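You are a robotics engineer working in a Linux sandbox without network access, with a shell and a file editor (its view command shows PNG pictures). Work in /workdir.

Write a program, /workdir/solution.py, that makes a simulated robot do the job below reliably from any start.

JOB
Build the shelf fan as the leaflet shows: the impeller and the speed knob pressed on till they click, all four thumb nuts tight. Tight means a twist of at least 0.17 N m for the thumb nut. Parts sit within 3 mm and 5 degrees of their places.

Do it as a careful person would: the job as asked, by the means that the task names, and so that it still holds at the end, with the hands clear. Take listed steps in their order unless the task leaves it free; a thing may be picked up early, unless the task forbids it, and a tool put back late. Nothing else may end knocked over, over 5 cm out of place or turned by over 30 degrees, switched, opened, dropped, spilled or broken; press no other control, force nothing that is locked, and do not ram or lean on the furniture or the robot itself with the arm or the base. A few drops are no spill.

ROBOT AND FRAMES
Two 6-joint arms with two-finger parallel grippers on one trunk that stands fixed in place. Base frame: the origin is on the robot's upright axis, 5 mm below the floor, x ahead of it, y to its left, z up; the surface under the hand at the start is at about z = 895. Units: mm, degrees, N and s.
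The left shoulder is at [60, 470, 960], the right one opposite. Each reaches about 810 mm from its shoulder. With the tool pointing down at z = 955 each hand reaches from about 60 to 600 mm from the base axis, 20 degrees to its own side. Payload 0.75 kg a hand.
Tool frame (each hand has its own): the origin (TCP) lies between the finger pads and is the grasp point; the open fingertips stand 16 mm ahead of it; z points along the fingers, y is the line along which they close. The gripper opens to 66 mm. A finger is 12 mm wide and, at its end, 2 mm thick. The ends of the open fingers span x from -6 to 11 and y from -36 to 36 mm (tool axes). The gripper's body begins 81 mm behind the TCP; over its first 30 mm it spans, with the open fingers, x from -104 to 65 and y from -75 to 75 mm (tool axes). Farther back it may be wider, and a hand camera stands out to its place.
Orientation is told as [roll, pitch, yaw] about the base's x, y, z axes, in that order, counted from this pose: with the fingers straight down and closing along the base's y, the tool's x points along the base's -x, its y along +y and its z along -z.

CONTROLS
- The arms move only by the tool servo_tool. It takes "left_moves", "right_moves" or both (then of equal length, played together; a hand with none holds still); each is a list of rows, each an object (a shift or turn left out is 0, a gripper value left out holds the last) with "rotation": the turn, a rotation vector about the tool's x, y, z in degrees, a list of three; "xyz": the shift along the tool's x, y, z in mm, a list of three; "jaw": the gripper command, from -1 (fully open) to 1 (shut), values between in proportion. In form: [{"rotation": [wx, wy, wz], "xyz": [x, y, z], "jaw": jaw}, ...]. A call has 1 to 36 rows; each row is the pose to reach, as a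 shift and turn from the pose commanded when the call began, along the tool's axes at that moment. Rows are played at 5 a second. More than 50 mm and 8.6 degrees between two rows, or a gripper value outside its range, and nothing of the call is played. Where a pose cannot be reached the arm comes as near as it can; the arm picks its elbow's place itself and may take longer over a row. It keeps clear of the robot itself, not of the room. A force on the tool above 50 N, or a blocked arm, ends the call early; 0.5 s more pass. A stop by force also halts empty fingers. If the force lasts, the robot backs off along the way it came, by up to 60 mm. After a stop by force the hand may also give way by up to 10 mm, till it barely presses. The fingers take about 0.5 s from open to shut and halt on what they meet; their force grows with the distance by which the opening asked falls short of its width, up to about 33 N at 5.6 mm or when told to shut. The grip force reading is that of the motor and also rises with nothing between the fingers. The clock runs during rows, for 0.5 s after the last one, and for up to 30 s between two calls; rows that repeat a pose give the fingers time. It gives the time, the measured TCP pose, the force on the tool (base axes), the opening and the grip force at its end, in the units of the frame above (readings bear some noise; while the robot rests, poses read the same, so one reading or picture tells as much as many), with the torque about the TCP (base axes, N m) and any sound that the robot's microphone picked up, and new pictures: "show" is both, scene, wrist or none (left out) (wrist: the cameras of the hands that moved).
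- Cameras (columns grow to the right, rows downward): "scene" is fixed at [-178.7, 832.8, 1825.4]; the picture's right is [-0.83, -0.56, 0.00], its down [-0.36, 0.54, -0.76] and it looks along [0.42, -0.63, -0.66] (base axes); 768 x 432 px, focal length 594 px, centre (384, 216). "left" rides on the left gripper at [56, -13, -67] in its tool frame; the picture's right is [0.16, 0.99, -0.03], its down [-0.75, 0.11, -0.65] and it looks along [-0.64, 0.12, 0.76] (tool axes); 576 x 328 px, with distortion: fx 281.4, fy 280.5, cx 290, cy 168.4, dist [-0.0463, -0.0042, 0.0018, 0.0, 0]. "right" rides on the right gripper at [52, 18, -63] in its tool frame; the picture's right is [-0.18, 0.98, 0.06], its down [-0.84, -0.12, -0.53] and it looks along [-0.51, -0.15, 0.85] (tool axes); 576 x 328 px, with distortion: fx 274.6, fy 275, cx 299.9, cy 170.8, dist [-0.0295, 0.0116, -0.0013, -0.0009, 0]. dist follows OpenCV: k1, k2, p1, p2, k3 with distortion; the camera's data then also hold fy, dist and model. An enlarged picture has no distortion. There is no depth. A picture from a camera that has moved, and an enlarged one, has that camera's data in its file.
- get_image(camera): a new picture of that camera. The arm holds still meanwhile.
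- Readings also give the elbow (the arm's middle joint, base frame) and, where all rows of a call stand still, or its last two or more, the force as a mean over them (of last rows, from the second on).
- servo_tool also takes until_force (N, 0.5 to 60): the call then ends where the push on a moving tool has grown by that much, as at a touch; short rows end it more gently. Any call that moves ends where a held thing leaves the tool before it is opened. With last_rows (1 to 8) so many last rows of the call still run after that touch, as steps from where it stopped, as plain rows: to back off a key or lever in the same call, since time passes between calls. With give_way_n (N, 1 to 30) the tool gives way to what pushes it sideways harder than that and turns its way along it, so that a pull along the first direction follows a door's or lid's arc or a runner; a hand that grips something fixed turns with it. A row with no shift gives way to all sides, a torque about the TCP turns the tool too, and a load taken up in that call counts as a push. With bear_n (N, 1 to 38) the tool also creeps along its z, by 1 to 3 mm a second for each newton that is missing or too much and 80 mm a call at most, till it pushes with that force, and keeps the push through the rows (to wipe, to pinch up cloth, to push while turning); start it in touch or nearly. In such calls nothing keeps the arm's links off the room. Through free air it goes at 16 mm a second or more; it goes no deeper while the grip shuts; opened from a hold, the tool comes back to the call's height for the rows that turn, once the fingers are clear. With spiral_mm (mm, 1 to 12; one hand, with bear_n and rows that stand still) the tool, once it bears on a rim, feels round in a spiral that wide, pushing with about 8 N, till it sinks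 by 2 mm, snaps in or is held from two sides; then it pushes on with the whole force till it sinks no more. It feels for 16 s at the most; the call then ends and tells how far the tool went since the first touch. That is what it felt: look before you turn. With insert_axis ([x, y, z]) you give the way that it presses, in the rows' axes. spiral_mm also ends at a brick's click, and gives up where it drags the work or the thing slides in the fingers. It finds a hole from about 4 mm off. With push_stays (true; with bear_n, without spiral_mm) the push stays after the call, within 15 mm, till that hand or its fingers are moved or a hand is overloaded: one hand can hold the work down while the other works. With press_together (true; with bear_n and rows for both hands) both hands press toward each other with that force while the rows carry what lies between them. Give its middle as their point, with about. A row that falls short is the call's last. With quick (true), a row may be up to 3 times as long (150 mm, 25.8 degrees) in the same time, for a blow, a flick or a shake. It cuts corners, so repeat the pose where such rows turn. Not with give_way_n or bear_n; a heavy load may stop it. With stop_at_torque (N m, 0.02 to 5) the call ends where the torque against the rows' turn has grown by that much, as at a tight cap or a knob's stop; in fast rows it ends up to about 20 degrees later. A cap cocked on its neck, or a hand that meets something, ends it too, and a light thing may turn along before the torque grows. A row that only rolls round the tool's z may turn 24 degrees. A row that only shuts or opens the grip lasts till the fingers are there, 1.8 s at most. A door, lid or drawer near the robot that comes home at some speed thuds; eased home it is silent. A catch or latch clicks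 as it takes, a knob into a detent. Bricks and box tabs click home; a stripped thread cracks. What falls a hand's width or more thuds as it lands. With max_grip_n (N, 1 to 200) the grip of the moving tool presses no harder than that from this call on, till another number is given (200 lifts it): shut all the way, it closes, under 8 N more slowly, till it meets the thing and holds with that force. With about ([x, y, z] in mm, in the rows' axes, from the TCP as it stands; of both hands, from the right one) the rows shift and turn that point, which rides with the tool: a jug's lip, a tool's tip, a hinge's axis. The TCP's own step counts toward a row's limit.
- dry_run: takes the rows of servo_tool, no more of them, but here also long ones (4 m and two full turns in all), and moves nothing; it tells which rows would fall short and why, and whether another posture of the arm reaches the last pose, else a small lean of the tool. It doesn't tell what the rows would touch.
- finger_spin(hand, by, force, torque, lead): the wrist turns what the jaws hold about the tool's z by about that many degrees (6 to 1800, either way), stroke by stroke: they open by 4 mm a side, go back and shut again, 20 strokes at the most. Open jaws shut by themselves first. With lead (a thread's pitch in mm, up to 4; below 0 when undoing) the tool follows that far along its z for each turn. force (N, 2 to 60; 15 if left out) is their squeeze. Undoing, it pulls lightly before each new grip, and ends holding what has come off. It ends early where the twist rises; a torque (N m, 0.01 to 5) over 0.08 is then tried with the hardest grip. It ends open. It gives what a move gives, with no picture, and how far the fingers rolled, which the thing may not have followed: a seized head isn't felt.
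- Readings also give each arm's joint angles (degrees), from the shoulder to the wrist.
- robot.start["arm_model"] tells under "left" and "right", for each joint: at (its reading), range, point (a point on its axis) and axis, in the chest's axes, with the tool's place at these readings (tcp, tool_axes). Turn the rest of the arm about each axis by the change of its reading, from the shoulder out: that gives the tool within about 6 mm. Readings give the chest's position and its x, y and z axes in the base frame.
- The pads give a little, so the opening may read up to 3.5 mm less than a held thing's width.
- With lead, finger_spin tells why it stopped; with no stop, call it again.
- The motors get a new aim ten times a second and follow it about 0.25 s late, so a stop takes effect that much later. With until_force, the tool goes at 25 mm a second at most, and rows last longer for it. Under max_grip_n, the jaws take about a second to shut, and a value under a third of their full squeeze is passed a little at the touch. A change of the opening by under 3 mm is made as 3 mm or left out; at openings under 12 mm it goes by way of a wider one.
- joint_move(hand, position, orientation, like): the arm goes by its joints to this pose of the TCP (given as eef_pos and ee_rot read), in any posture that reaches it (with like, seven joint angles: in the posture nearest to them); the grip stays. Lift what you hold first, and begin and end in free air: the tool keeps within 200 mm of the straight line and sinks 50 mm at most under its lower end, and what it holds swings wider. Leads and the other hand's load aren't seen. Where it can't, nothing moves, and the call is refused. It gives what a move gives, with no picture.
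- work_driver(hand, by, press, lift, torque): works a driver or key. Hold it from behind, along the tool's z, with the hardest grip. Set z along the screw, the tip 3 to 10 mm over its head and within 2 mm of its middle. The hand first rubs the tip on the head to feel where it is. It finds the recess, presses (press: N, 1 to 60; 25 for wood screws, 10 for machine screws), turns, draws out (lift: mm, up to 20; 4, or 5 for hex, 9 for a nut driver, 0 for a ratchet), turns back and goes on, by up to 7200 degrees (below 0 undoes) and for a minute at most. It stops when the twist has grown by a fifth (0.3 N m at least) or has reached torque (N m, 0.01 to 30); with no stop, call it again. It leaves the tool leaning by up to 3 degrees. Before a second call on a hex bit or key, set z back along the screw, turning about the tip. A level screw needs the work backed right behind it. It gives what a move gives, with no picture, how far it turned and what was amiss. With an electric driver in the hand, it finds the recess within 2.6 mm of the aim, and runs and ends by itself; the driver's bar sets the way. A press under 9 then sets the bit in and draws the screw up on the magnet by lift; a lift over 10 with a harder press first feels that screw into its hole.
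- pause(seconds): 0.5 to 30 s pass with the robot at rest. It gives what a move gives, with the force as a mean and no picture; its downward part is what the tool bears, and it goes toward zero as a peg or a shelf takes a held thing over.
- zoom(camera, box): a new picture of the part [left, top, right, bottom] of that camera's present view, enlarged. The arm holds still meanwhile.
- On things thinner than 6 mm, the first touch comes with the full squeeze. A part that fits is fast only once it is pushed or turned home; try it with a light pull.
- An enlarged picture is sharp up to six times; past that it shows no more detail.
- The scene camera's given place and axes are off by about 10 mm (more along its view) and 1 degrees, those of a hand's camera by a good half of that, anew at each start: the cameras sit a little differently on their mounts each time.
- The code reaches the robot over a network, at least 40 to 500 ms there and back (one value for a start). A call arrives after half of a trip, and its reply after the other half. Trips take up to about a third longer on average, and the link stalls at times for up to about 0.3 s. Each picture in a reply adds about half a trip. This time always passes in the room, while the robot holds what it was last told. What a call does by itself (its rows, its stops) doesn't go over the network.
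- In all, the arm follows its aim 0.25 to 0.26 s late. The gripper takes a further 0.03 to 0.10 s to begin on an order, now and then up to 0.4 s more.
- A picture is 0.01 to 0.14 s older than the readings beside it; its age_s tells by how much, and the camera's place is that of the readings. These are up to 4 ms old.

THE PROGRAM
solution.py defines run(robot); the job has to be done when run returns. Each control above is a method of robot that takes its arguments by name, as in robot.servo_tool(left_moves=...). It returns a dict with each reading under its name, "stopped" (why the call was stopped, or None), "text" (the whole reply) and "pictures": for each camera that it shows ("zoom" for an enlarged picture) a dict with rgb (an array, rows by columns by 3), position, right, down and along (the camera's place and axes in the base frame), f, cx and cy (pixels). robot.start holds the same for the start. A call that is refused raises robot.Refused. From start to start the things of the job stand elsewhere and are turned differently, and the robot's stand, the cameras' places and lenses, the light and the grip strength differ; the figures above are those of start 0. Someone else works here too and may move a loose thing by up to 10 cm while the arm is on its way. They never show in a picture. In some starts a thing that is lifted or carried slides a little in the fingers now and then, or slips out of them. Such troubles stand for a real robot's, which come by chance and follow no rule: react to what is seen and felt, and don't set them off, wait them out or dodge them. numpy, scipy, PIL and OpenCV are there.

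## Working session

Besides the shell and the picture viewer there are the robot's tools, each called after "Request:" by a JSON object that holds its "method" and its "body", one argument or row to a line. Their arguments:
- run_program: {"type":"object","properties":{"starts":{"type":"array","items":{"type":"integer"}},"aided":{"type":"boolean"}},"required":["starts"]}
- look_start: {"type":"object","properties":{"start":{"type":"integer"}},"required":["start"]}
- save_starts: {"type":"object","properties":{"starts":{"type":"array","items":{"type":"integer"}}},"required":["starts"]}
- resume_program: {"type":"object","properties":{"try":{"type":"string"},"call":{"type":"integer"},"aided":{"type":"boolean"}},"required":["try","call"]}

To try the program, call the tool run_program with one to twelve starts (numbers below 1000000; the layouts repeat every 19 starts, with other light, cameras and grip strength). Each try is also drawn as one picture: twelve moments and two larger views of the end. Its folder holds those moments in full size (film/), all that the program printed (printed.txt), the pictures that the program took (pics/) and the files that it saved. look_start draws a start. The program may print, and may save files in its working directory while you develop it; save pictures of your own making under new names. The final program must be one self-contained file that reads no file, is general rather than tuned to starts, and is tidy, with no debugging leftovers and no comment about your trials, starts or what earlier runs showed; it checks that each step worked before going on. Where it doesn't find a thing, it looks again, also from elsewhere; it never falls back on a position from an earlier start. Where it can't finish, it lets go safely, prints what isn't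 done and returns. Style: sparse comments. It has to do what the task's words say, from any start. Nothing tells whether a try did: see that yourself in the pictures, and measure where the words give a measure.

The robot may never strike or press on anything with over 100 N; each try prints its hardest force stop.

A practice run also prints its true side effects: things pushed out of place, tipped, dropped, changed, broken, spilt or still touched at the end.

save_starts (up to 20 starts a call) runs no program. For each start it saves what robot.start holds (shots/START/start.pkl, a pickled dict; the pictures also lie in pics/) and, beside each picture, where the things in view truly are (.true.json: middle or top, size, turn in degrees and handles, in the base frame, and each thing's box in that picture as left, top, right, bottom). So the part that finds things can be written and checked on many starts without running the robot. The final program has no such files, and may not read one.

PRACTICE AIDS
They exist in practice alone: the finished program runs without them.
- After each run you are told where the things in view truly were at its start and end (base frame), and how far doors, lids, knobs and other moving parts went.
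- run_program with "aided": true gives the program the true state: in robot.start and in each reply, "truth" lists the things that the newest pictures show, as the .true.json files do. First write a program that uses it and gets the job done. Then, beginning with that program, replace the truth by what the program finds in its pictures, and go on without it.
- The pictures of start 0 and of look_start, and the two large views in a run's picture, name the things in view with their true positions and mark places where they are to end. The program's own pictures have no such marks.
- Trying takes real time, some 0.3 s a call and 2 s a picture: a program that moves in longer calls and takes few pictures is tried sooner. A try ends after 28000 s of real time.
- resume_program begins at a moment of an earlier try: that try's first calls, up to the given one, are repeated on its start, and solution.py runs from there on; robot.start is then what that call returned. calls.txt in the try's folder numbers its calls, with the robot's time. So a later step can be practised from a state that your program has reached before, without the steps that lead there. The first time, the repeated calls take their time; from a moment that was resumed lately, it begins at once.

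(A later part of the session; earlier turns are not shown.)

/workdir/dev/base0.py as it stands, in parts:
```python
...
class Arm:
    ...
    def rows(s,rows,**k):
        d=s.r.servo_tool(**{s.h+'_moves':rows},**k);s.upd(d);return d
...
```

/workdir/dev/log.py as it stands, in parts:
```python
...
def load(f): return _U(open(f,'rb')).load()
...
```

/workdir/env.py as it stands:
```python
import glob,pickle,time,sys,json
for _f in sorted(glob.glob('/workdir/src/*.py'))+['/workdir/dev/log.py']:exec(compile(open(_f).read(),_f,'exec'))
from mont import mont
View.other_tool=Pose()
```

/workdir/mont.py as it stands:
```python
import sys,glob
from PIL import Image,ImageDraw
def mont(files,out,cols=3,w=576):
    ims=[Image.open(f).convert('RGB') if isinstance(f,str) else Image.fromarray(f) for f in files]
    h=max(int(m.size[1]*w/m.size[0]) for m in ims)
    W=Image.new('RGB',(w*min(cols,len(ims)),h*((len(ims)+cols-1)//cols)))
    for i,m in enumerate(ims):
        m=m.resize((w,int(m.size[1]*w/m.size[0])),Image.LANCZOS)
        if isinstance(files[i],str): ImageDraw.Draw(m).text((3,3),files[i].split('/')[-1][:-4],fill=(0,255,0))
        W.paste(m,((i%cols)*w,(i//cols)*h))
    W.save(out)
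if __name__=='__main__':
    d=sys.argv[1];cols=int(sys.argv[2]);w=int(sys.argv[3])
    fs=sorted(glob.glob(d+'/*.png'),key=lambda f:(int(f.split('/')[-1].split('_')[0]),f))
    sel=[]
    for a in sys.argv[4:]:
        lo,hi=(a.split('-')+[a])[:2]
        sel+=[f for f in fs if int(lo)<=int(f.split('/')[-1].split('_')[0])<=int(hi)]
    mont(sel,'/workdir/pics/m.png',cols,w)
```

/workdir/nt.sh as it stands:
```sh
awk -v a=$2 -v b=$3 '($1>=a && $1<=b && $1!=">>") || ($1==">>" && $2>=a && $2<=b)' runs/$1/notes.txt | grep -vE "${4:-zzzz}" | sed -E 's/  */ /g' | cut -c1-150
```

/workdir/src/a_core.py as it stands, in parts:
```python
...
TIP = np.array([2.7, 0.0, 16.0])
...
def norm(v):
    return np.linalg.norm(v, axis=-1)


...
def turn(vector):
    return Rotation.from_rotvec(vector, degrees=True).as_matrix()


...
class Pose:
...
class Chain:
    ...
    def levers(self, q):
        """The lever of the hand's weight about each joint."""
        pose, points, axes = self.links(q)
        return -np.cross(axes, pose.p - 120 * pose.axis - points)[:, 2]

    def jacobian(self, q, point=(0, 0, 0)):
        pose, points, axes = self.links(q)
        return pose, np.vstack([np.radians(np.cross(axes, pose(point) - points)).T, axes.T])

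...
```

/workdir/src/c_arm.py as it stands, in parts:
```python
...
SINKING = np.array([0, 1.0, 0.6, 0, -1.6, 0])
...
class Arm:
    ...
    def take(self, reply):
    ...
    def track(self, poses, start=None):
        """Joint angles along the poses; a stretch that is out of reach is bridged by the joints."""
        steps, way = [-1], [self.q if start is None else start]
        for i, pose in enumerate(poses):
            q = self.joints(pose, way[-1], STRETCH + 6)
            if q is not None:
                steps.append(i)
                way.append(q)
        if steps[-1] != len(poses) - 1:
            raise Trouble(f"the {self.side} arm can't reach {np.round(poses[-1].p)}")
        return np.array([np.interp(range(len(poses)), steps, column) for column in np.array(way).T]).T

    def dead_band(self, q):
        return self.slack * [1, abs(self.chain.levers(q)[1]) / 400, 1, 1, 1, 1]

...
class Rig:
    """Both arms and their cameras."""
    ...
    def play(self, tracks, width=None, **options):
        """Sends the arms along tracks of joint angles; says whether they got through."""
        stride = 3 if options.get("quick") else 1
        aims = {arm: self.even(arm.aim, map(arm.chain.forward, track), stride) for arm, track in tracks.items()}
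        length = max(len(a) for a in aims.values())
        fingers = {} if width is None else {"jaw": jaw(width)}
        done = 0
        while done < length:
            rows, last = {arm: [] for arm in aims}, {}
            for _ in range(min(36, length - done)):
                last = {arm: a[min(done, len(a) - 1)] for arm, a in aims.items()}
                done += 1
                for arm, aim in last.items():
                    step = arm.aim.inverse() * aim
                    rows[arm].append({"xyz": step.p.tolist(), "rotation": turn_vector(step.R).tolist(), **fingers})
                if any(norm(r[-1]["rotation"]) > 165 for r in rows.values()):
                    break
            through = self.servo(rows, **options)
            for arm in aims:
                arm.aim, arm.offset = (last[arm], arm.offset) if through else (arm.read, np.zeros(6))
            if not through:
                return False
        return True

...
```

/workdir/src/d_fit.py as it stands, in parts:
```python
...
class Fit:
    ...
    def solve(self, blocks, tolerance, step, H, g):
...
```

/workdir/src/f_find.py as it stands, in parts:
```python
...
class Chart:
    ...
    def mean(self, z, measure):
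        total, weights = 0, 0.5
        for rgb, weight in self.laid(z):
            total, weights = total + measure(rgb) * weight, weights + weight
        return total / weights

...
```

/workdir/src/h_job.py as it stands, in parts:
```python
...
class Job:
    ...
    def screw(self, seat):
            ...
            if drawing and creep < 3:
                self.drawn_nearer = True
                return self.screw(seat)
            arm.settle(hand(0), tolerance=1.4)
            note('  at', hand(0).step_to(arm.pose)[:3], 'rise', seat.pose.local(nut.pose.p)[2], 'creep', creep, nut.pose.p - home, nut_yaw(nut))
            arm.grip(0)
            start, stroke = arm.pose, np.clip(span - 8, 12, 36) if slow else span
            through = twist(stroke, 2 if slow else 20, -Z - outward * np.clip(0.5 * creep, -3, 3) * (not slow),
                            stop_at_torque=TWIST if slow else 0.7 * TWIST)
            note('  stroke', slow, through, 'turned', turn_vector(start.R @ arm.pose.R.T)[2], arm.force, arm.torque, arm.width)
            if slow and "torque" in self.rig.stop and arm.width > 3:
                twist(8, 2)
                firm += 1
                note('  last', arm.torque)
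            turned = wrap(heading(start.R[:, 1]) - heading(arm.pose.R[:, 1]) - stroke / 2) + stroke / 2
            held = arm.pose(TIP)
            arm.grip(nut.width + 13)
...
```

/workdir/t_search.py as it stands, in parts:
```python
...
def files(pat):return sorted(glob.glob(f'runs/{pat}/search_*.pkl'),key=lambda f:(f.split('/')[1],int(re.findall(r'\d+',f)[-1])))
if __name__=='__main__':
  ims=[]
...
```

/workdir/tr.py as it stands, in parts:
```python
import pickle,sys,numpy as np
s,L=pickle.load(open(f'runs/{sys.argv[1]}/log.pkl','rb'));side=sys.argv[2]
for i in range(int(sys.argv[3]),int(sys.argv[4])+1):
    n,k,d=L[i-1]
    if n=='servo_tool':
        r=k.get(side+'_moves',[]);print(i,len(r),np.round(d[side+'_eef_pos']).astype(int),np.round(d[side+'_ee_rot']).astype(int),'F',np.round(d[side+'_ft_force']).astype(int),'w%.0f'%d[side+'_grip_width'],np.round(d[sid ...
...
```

View /workdir/pics/m.png

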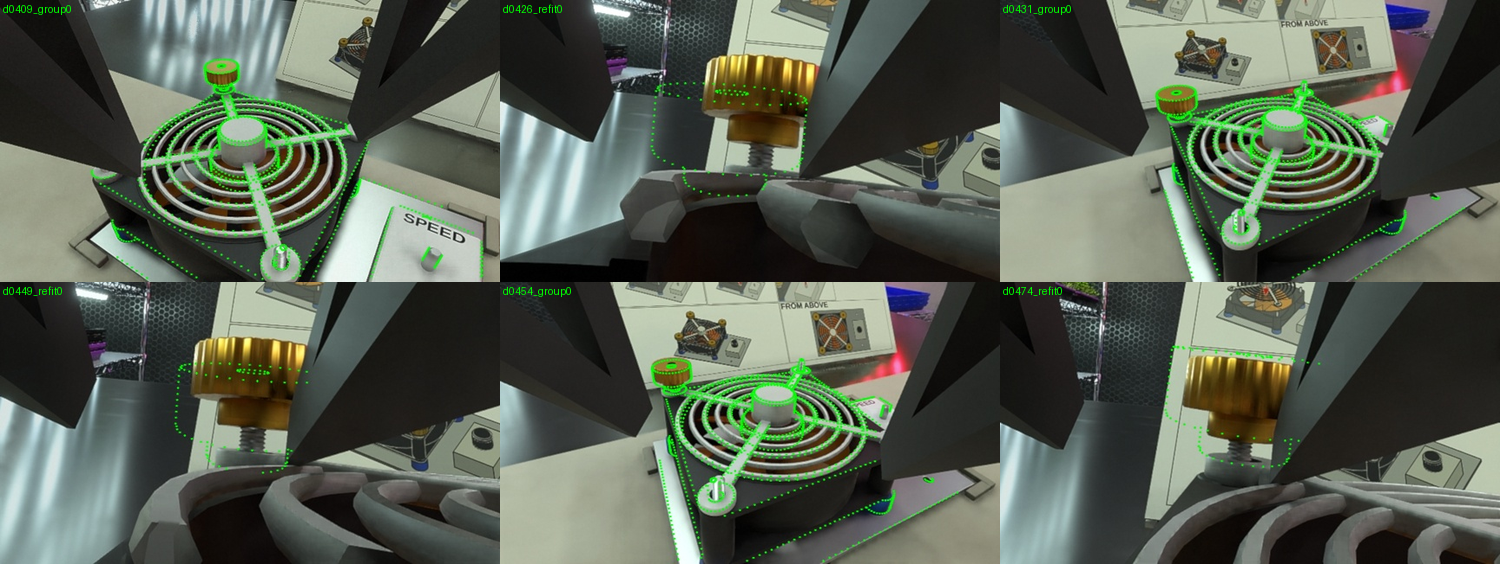

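```bash
cd /workdir && cat > t_sag.py <<'E'
exec(open('env.py').read())
import re
def replay(d):
    s,L=pickle.load(open(d+'/log.pkl','rb'))
    class R:start=s
    rig=Rig(R);out=[]
    job=load(d+'/job_55.pkl')
    for a,b in zip(rig.arms,job.rig.arms):a.slack=b.slack
    for i,(n,k,r) in enumerate(L):
        if n!='servo_tool':continue
        for a in rig.arms:
            q0=a.q;a.take(r);rows=k.get(a.side+'_moves')
            if not rows or 'xyz' not in rows[-1]:continue
            A=[a.aim*Pose(x['xyz'],turn(x['rotation'])) for x in rows[-5:]]
            if r['stopped'] or 'out of reach' in r['text']:a.aim=a.read;continue
            a.aim=Pose(A[-1].p,Rotation.from_matrix(A[-1].R).as_matrix())
            if len(rows)<10 or i<48:continue
            Q=[a.chain.solve(x,a.q) for x in (A[0],A[-1])]
            if Q[0] is None or Q[1] is None:continue
            if abs(Q[1][4]-Q[0][4])<1:continue
            out.append((a,i+1,a.q,Q[1]-a.q,a.chain.levers(a.q),a.width))
    return rig,out
if __name__=='__main__':
  for d in sorted(glob.glob('runs/026_*')):
    rig,out=replay(d)
    for a in rig.arms:
        O=[o for o in out if o[0] is a];E=np.array([o[3] for o in O]);Lv=np.abs([o[4][1] for o in O])
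        print(d[-3:],a.side[0],'slack',a.slack[[1,2,4]],*['| %s±%s'%(np.median(E[m][:,[1,2,4]],0).round(1),E[m][:,[1,2]].std(0).round(1)) for m in (Lv<330,(Lv>=330)&(Lv<490),Lv>=490) if m.sum()>1])
E
python t_sag.py | sed 's/  */ /g'; for d in runs/026_*; do awk '/ screw /{printf "\n%s %s %s %s:", FILENAME, $4,$5,$6; n=0; w=1; next} /settle/&&w&&n<7{s=$0; sub(/.*settle \[/,"",s); sub(/\].*/,"",s); split(s,a," "); printf " %.0f/%.0f", sqrt(a[1]^2+a[2]^2), a[3]; w=0; n++} /refit thumb/{w=1}' n=99 $d/notes.txt; done | sed 's/runs.026_start//; s/.notes.txt//'
```

```text
100 l slack [0.88 1.01 0.39] | [ 0.7 0.3 -0.1]±[1. 1.] | [ 0.4 0.8 -0.3]±[0.2 0.4] | [-0.1 1.5 -0.8]±[1.5 2.4]
100 r slack [0.55 0.39 0.1 ] | [ 1. -0.4 0.5]±[0. 0.] | [0.7 0. 0.2]±[0.2 0.4] | [ 0.4 0.3 -0. ]±[0.3 0.6]
103 l slack [0.61 0.56 0.33] | [0.6 0.1 0.1]±[0.5 0.4] | [ 0.3 0.3 -0.1]±[0.2 0.2] | [ 0.1 0.7 -0.6]±[0.6 0.5]
103 r slack [0.56 0.44 0.14] | [0.6 0.2 0.1]±[0.3 0.6] | [0.6 0.1 0. ]±[0.3 0.4] | [ 0.3 0.2 -0.1]±[0.5 0.8]
105 l slack [0.64 0.56 0.17] | [ 0.7 -0.1 0.2]±[0.1 0.1] | [ 0.5 0.2 -0.1]±[0.1 0.1] | [ 0.2 0.4 -0.3]±[0.2 0.3]
105 r slack [0.49 0.37 0.1 ] | [0.3 0.1 0.1]±[0.4 0.3] | [0.2 0.4 0.1]±[0.3 0.3] | [-0. 0.6 -0.3]±[0.6 0.8]
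107 l slack [0.58 0.56 0.13] | [0.5 0.2 0.1]±[0.4 0.3] | [ 0.2 0.3 -0.1]±[0.2 0.3] | [ 0.1 0.5 -0.2]±[0.5 0.6]
107 r slack [0.56 0.31 0.1 ] | [ 0.6 0.7 -0.2]±[0.2 0.4] | [ 0.2 0.4 -0.4]±[0.3 0.5] | [-0.4 1.7 -1.1]±[0.4 1.3]
110 l slack [0.61 0.75 0.35] | [ 0.1 -0. 0. ]±[0.1 0.3] | [-0.2 -0.2 0. ]±[0.2 0.3] | [-0.6 -0.5 0. ]±[0.3 0.7]
110 r slack [0.67 0.66 0.22] | [ 0.7 -0. 0.3]±[0.1 0.2] | [ 0.2 0.1 -0.1]±[0.1 0.3] | [ 0.2 0.6 -0.3]±[0.5 0.6]
113 l slack [0.53 0.59 0.15] | [ 0.1 -0. -0. ]±[0.3 0.1] | [-0.1 -0.1 -0.1]±[0.2 0.2] | [-0.4 -0.2 -0.1]±[0.3 0.4]
113 r slack [0.66 0.65 0.24] | [ 0.7 -0.3 0.4]±[0.2 0.2] | [0.4 0.1 0.1]±[0.2 0.2] | [ 0.2 0.3 -0.1]±[0.3 0.5]
t95 l slack [0.71 0.56 0.23] | [ 0.8 -0.1 0.4]±[0.6 0.6] | [ 0.3 0.4 -0.1]±[0.1 0.2] | [ 0.2 0.2 -0.1]±[0.6 0.6]
t95 r slack [0.53 0.45 0.24] | [ 0.6 0.9 -0.2]±[0.3 0.5] | [ 0.1 1. -0.8]±[0.4 0.7] | [-0.5 1.7 -1.4]±[0.4 1.1]
t97 l slack [0.58 0.34 0.1 ] | [0.6 0.1 0.1]±[0.2 0.2] | [ 0.3 0.3 -0.2]±[0.2 0.3] | [ 0.1 0.6 -0.2]±[0.3 0.5]
t97 r slack [0.58 0.39 0.1 ] | [ 0.6 -0.2 0.3]±[0.4 0.4] | [ 0.5 -0.1 0. ]±[0.3 0.3] | [ 0.2 0.3 -0.2]±[0.5 0.5]

100 left 49 70.0: 2/3 5/-7 1/-2 3/0 1/-1 1/-1 1/1
100 left 49 70.0: 4/-2 5/-6 3/-1 2/-2 0/-0 5/0 1/0
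103 right 34 110.0: 1/4 0/-7 1/-2 1/-2 1/0 1/-0 1/0
103 left 49 100.0: 12/5 6/-4 3/0 2/-1 0/0 1/0 1/-0
103 right 0 220.0: 2/8 4/0 3/1 2/1 2/0 2/1 1/1
103 left 26 120.0: 4/9 4/5 2/1 1/1 1/1 1/0 1/1
105 right 46 100.0: 7/2 2/-8 1/-3 2/-2 0/-0 1/-0 1/0
105 right 26 120.0: 1/9 2/-1 1/-0 0/0 1/1 1/-1 0/0
105 right 17 130.0: 1/7 1/-2 1/-1 0/0 1/1 0/1 1/0
105 right 0 220.0: 2/7 3/-3 4/3 2/2 2/-3 1/-1 1/4
107 left 34 110.0: 2/2 3/-10 2/-4 1/-3 1/-0 1/0 1/1
107 left 6 180.0: 1/6 2/-2 1/0 0/0 1/1 0/-0 2/-1
107 left 6 140.0: 5/-5 4/-4 2/-1 1/0 2/-0 1/1 1/-1
107 left 0 220.0: 2/4 10/-8 2/3 2/-2 1/1 1/-2 1/3
110 left 49 70.0: 5/-14 3/-10
110 left 49 70.0: 5/-6 6/-11
110 left 49 60.0: 6/-5 1/-8
95 left 37 130.0: 1/4 1/-11 1/-3 3/-2 1/-2 1/0 2/1
95 left 46 90.0: 1/6 2/-5 2/-2 1/-1 2/-0 1/-0 1/0
95 left 0 220.0: 2/4 15/-8 2/-8 2/-7 4/-3 1/-0 1/2
95 left 26 120.0: 2/-1 1/-5 1/-3 1/-0 1/1 0/0 0/1
97 right 46 100.0: 2/1 1/-7 1/-4 1/-2 1/1 1/-0 2/0
97 right 17 130.0: 0/7 3/-3 1/-0 1/0 1/-1 0/-0 1/1
97 right 22 120.0: 2/6 3/-4 1/-1 1/1 1/0 2/-0 0/-0
97 right 0 220.0: 1/6 6/-10 4/-3 1/-1 1/0 0/-2 0/-1
```

```bash
cd /workdir && cat > /tmp/t5.py <<'E'
exec(open('t_sag.py').read().split("if __name__")[0])
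for d in sorted(glob.glob('runs/026_*'))[:8]:
    rig,out=replay(d);s,L=pickle.load(open(d+'/log.pkl','rb'))
    for a in rig.arms:
        mem=[];r0=[];r1=[];r2=[]
        for _,i,q,e,lv,w in [o for o in out if o[0] is a and not L[o[1]-1][1].get('quick')]:
            e=(e-a.dead_band(q)*np.sign(SINKING))*(SINKING!=0);J=a.chain.jacobian(q,TIP)[1][:3];l=abs(lv[1])
            W=np.array([np.exp(-((l-m)/70)**2) for m,_ in mem]);pred=sum(w*x for w,(_,x) in zip(W,mem))/(W.sum()+0.2) if mem else 0*e
            if w<60 and l>400:r0.append((J@e)[2]);r1.append((J@(e-pred))[2])
            mem.append((l,e))
        if r0:print(d[-3:],a.side[0],len(r0),'none: %.1f±%.1f max %.0f'%(np.mean(r0),np.std(r0),np.max(r0)),' memory: %.1f±%.1f max %.0f'%(np.mean(r1),np.std(r1),np.max(r1)))
E
python /tmp/t5.py
```

```text
100 l 17 none: 13.7±7.5 max 40  memory: -0.0±6.8 max 26
100 r 5 none: 5.5±3.9 max 13  memory: 1.7±3.3 max 8
103 l 9 none: 8.5±7.0 max 22  memory: -1.0±7.2 max 14
103 r 19 none: 3.7±3.5 max 8  memory: -1.5±2.8 max 2
105 l 7 none: 8.1±1.5 max 10  memory: 0.1±0.9 max 1
105 r 29 none: 4.3±3.0 max 10  memory: -0.2±2.3 max 4
107 l 17 none: 8.2±5.1 max 21  memory: -0.7±4.2 max 12
107 r 10 none: 6.9±7.8 max 19  memory: -2.1±6.0 max 9
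110 l 14 none: 20.9±5.4 max 28  memory: -0.3±3.2 max 3
110 r 12 none: 11.0±4.6 max 23  memory: 2.1±3.8 max 12
113 l 4 none: 19.4±4.2 max 25  memory: 2.3±3.6 max 7
113 r 2 none: 10.7±4.3 max 15  memory: 3.6±4.2 max 8
t95 l 22 none: 8.6±2.8 max 13  memory: -0.2±2.2 max 4
t95 r 8 none: 2.0±7.1 max 10  memory: -4.8±5.1 max 2
t97 l 9 none: 6.1±2.7 max 13  memory: 1.0±2.3 max 7
t97 r 23 none: 5.3±2.7 max 12  memory: 0.1±2.1 max 6
```

```bash
cd /workdir && cat > /tmp/t5.py <<'E'
exec(open('t_sag.py').read().split("if __name")[0])
R={}
for d in sorted(glob.glob('runs/026_*'))[:8]:
    rig,out=replay(d);s,L=pickle.load(open(d+'/log.pkl','rb'))
    for a in rig.arms:
        mem=[]
        for _,i,q,e,lv,w in [o for o in out if o[0] is a and not L[o[1]-1][1].get('quick')]:
            k=L[i-1][1];rows=k[a.side+'_moves']
            if 'stop_at_torque' in k or norm(np.subtract(rows[-1]['xyz'],rows[-2]['xyz']))>1e-3:continue
            e=(e-a.dead_band(q)*np.sign(SINKING))*(SINKING!=0);J=a.chain.jacobian(q,TIP)[1][:3];l=abs(lv[1]);x=(l-400)/150
            P={'none':0*e}
            M=np.array([m for m,_ in mem]);E=np.array([v for _,v in mem]).reshape(-1,6)
            W=np.exp(-((x-M)*150/70)**2);P['kern']=W@E/(W.sum()+.2)
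            for n in (2,3):
              for r in (0.1,0.5):
                A=np.vander(M,n);P['poly%d %.1f'%(n,r)]=np.vander([x],n)[0]@np.linalg.solve(A.T@A+r*np.eye(n),A.T@E)
            for k,p in P.items():
                if w<60:R.setdefault(k,[]).append(J@(e-p))
            mem.append((x,e))
for k,v in R.items():v=np.array(v);print(k,len(v),'z %.1f±%.1f'%(v[:,2].mean(),v[:,2].std()),np.percentile(v[:,2],[0,2,98,100]),'xy',np.percentile(norm(v[:,:2]),[50,95,100]))
E
python /tmp/t5.py
```

```text
none 239 z 6.8±6.6 [-11.42  -3.69  25.19  39.79] xy [1.1  3.76 5.64]
kern 239 z -0.4±3.5 [-12.24  -9.14   6.14  25.04] xy [0.67 2.79 4.72]
poly2 0.1 239 z -0.9±3.3 [-12.66  -9.04   4.66  24.23] xy [0.67 3.02 4.81]
poly2 0.5 239 z -0.7±3.3 [-12.64  -8.92   4.96  24.41] xy [0.66 2.97 4.79]
poly3 0.1 239 z -1.2±3.5 [-14.03 -11.06   4.69  23.3 ] xy [0.73 3.02 4.83]
poly3 0.5 239 z -1.1±3.5 [-13.57 -10.34   4.63  23.27] xy [0.69 2.91 4.81]
```

```bash
cd /workdir && awk '/ screw /{n++} n==2' runs/026_start95/notes.txt | grep -E " at \[|stroke|last|spring" | tail -24 | head -19 | sed -E 's/  */ /g; s/(spring \[[^]]*\]).*/\1/' | cut -c1-110; ls runs/026_start110/pics | tail -4; cat runs/026_start110/pics/$(ls runs/026_start110/pics | grep -v true | grep json | tail -1) | tr -d ' \n' | cut -c1-500; bash nt.sh 026_start105 200 330 | grep -E "hold|moved in|TROUBLE|PLAN"; bash nt.sh 026_start105 330 1100 | grep -B4 -A8 TROUBLE | grep -v settle
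```

```text
 621 1197 spring [-0.25 -0.08 -1.92]
 623 1199 at [ 0.56 -0.23 0.27] rise 1.41 creep 0.81 [ 0.47 -0.69 -3.25] -72.0
 625 1203 stroke 0 False turned 67.5 [ 6.1 -2.7 2.9] [-0.1 0.22 -0.37] 21.8
 626 1204 spring [ 0.89 1.69 -0.77]
 630 1210 at [-0.6 -0.32 -1.55] rise 1.29 creep 0.68 [ 0.43 -0.54 -3.37] -143.0
 632 1216 stroke 3 True turned 35.02 [ 5.3 -5.3 -1. ] [ 0.06 -0.09 0.22] 21.1
 633 1217 spring [-1.19 0.39 -0.86]
 637 1222 at [ 0.96 0.51 -0.11] rise 1.2 creep -0.0 [-0.04 -0.04 -3.46] -144.0
 639 1230 stroke 2 True turned 34.78 [ 5.9 -5.9 1.4] [ 0.05 -0.02 0.12] 21.4
 640 1232 spring [-0.9 -0.44 1.1 ]
 642 1233 at [ 0.49 0.26 -0.46] rise 1.17 creep -0.69 [-0.66 0.3 -3.49] -145.0
 644 1243 stroke 1 True turned 34.76 [ 6.1 -4.8 -1.9] [-0.14 0.07 0.08] 21.4
 645 1244 spring [-0.39 -0.31 1.6 ]
 647 1246 at [0.78 0. 0.1 ] rise 1.19 creep -0.98 [-0.94 0.42 -3.47] -147.0
 649 1249 stroke 0 False turned 2.21 [-2.7 4. -1.3] [-0.09 0.12 -0.35] 21.8
 650 1250 spring [0.01 0.64 2.95]
 654 1255 at [ 0.89 0.75 -0.36] rise 1.44 creep -0.49 [-0.36 0.34 -3.22] -139.0
 656 1258 stroke 3 False turned 6.85 [-1.5 3.9 -1.8] [-0.08 0.07 -0.29] 21.4
 657 1261 last [-0.1 -0.02 0.23]
589_zoom.json
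589_zoom.png
591_zoom.json
591_zoom.png
{"position":[374.9,-26.3,1017.3],"right":[-0.0536,0.9974,-0.0479],"down":[0.3052,0.062,0.9502],"along":[0.9508,0.0364,-0.3077],"f":333.5,"cx":271.8,"cy":201.3,"age_s":0.126}
 203 474 hold spacer q 0.64 ev 12.72 [501.55 -92.21 975.75] tilt 1.11 wob 0.09
 203 474 moved in hand [ 0.3 0.59 0.56 -0.64 0.05 0. ] 15.4 0.64 0.65
 231 531 PLAN spacer left lean 26.0 cost 28.64 Spot [406.41 -59.81 897.47] -0.0
 240 548 hold spacer q 0.51 ev 12.97 [544.67 100.66 926.23] tilt 2.43 wob 0.18
 240 548 moved in hand [ 1.22 -0.95 -1.17 0.67 -1.55 0. ] 16.3 0.51 0.53
 242 554 hold spacer q 0.5 ev 12.55 [406.86 -60.06 912.53] tilt 0.35 wob 0.06
 242 554 moved in hand [ 0.29 -0.15 -0.4 -0.12 0. -0. ] 16.3 0.5 0.5
 254 582 PLAN spacer right lean 6.0 cost 3.08 Seat [ 493.13 -193.52 899.57] 0.98
 266 606 hold spacer q 0.64 ev 13.48 [ 492.73 -192.18 978.8 ] tilt 0.87 wob 0.03
 266 606 moved in hand [ 0.01 0.17 0.05 -0.15 0.43 0. ] 15.4 0.64 0.64
 289 654 PLAN frame right lean 34.0 cost 27.05 Seat [ 547.95 -146.09 910.81] 0.98
 300 686 hold frame q 0.39 ev 25.56 [ 547.45 -145.69 971.28] tilt 5.8 wob 0.09
 300 686 moved in hand [-0.59 1.19 -5.41 1.39 4.96 3.28] 29.3 0.25 0.39
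 300 686 TROUBLE the frame sits badly in the fingers
 303 696 hold frame q 0.65 ev 41.57 [ 391.19 -515.41 906.07] tilt 1.04 wob 0.09
 303 696 moved in hand [ 0.21 0.05 -5.46 -0.23 0.26 -3.01] 29.3 0.28 0.65
 323 737 PLAN frame right lean 22.0 cost 14.59 Seat [ 547.95 -146.09 910.81] 0.98
 883 1832 inspect thumb nut q 0.64 ev 26.51 [ 478.94 -457.97 897.74] tilt 0.3 wob 0.42
 883 1832 PLAN thumb nut right lean 0.0 cost 5.87 Seat [ 493.45 -192.89 952.15] 4.89
 885 1837 refit thumb nut q 0.03 ev 0.57 [ 477.86 -459.25 897.74] tilt 0.31 wob 0.13
 885 1837 by [-1.08 -1.28 0. -0. 0. 0. ]
 885 1837 TROUBLE the thumb nut is not where it was
 892 1853 inspect thumb nut q 0.0 ev 0.96 [ 477.08 -457.07 897.65] tilt 0.19 wob 0.31
 898 1869 true [(456.0, -520.0, 907.0, 0)]
 898 1869 search [ 478.94 -457.97 897.79] [array([ 455.25, -519.89, 897.75])]
 902 1881 inspect thumb nut q 0.64 ev 26.74 [ 455.09 -519.72 897.86] tilt 0.31 wob 0.21
 906 1891 inspect thumb nut q 0.66 ev 27.41 [ 455.27 -519.64 897.88] tilt 0.31 wob 0.16
 906 1891 PLAN thumb nut right lean 0.0 cost 4.28 Seat [ 493.45 -192.89 952.15] 4.89
 908 1896 refit thumb nut q 0.57 ev 12.05 [ 455.22 -519.67 897.94] tilt 0.32 wob 0.11
 908 1896 by [-0.05 -0.03 0.07 0. 0.01 -0. ]
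```

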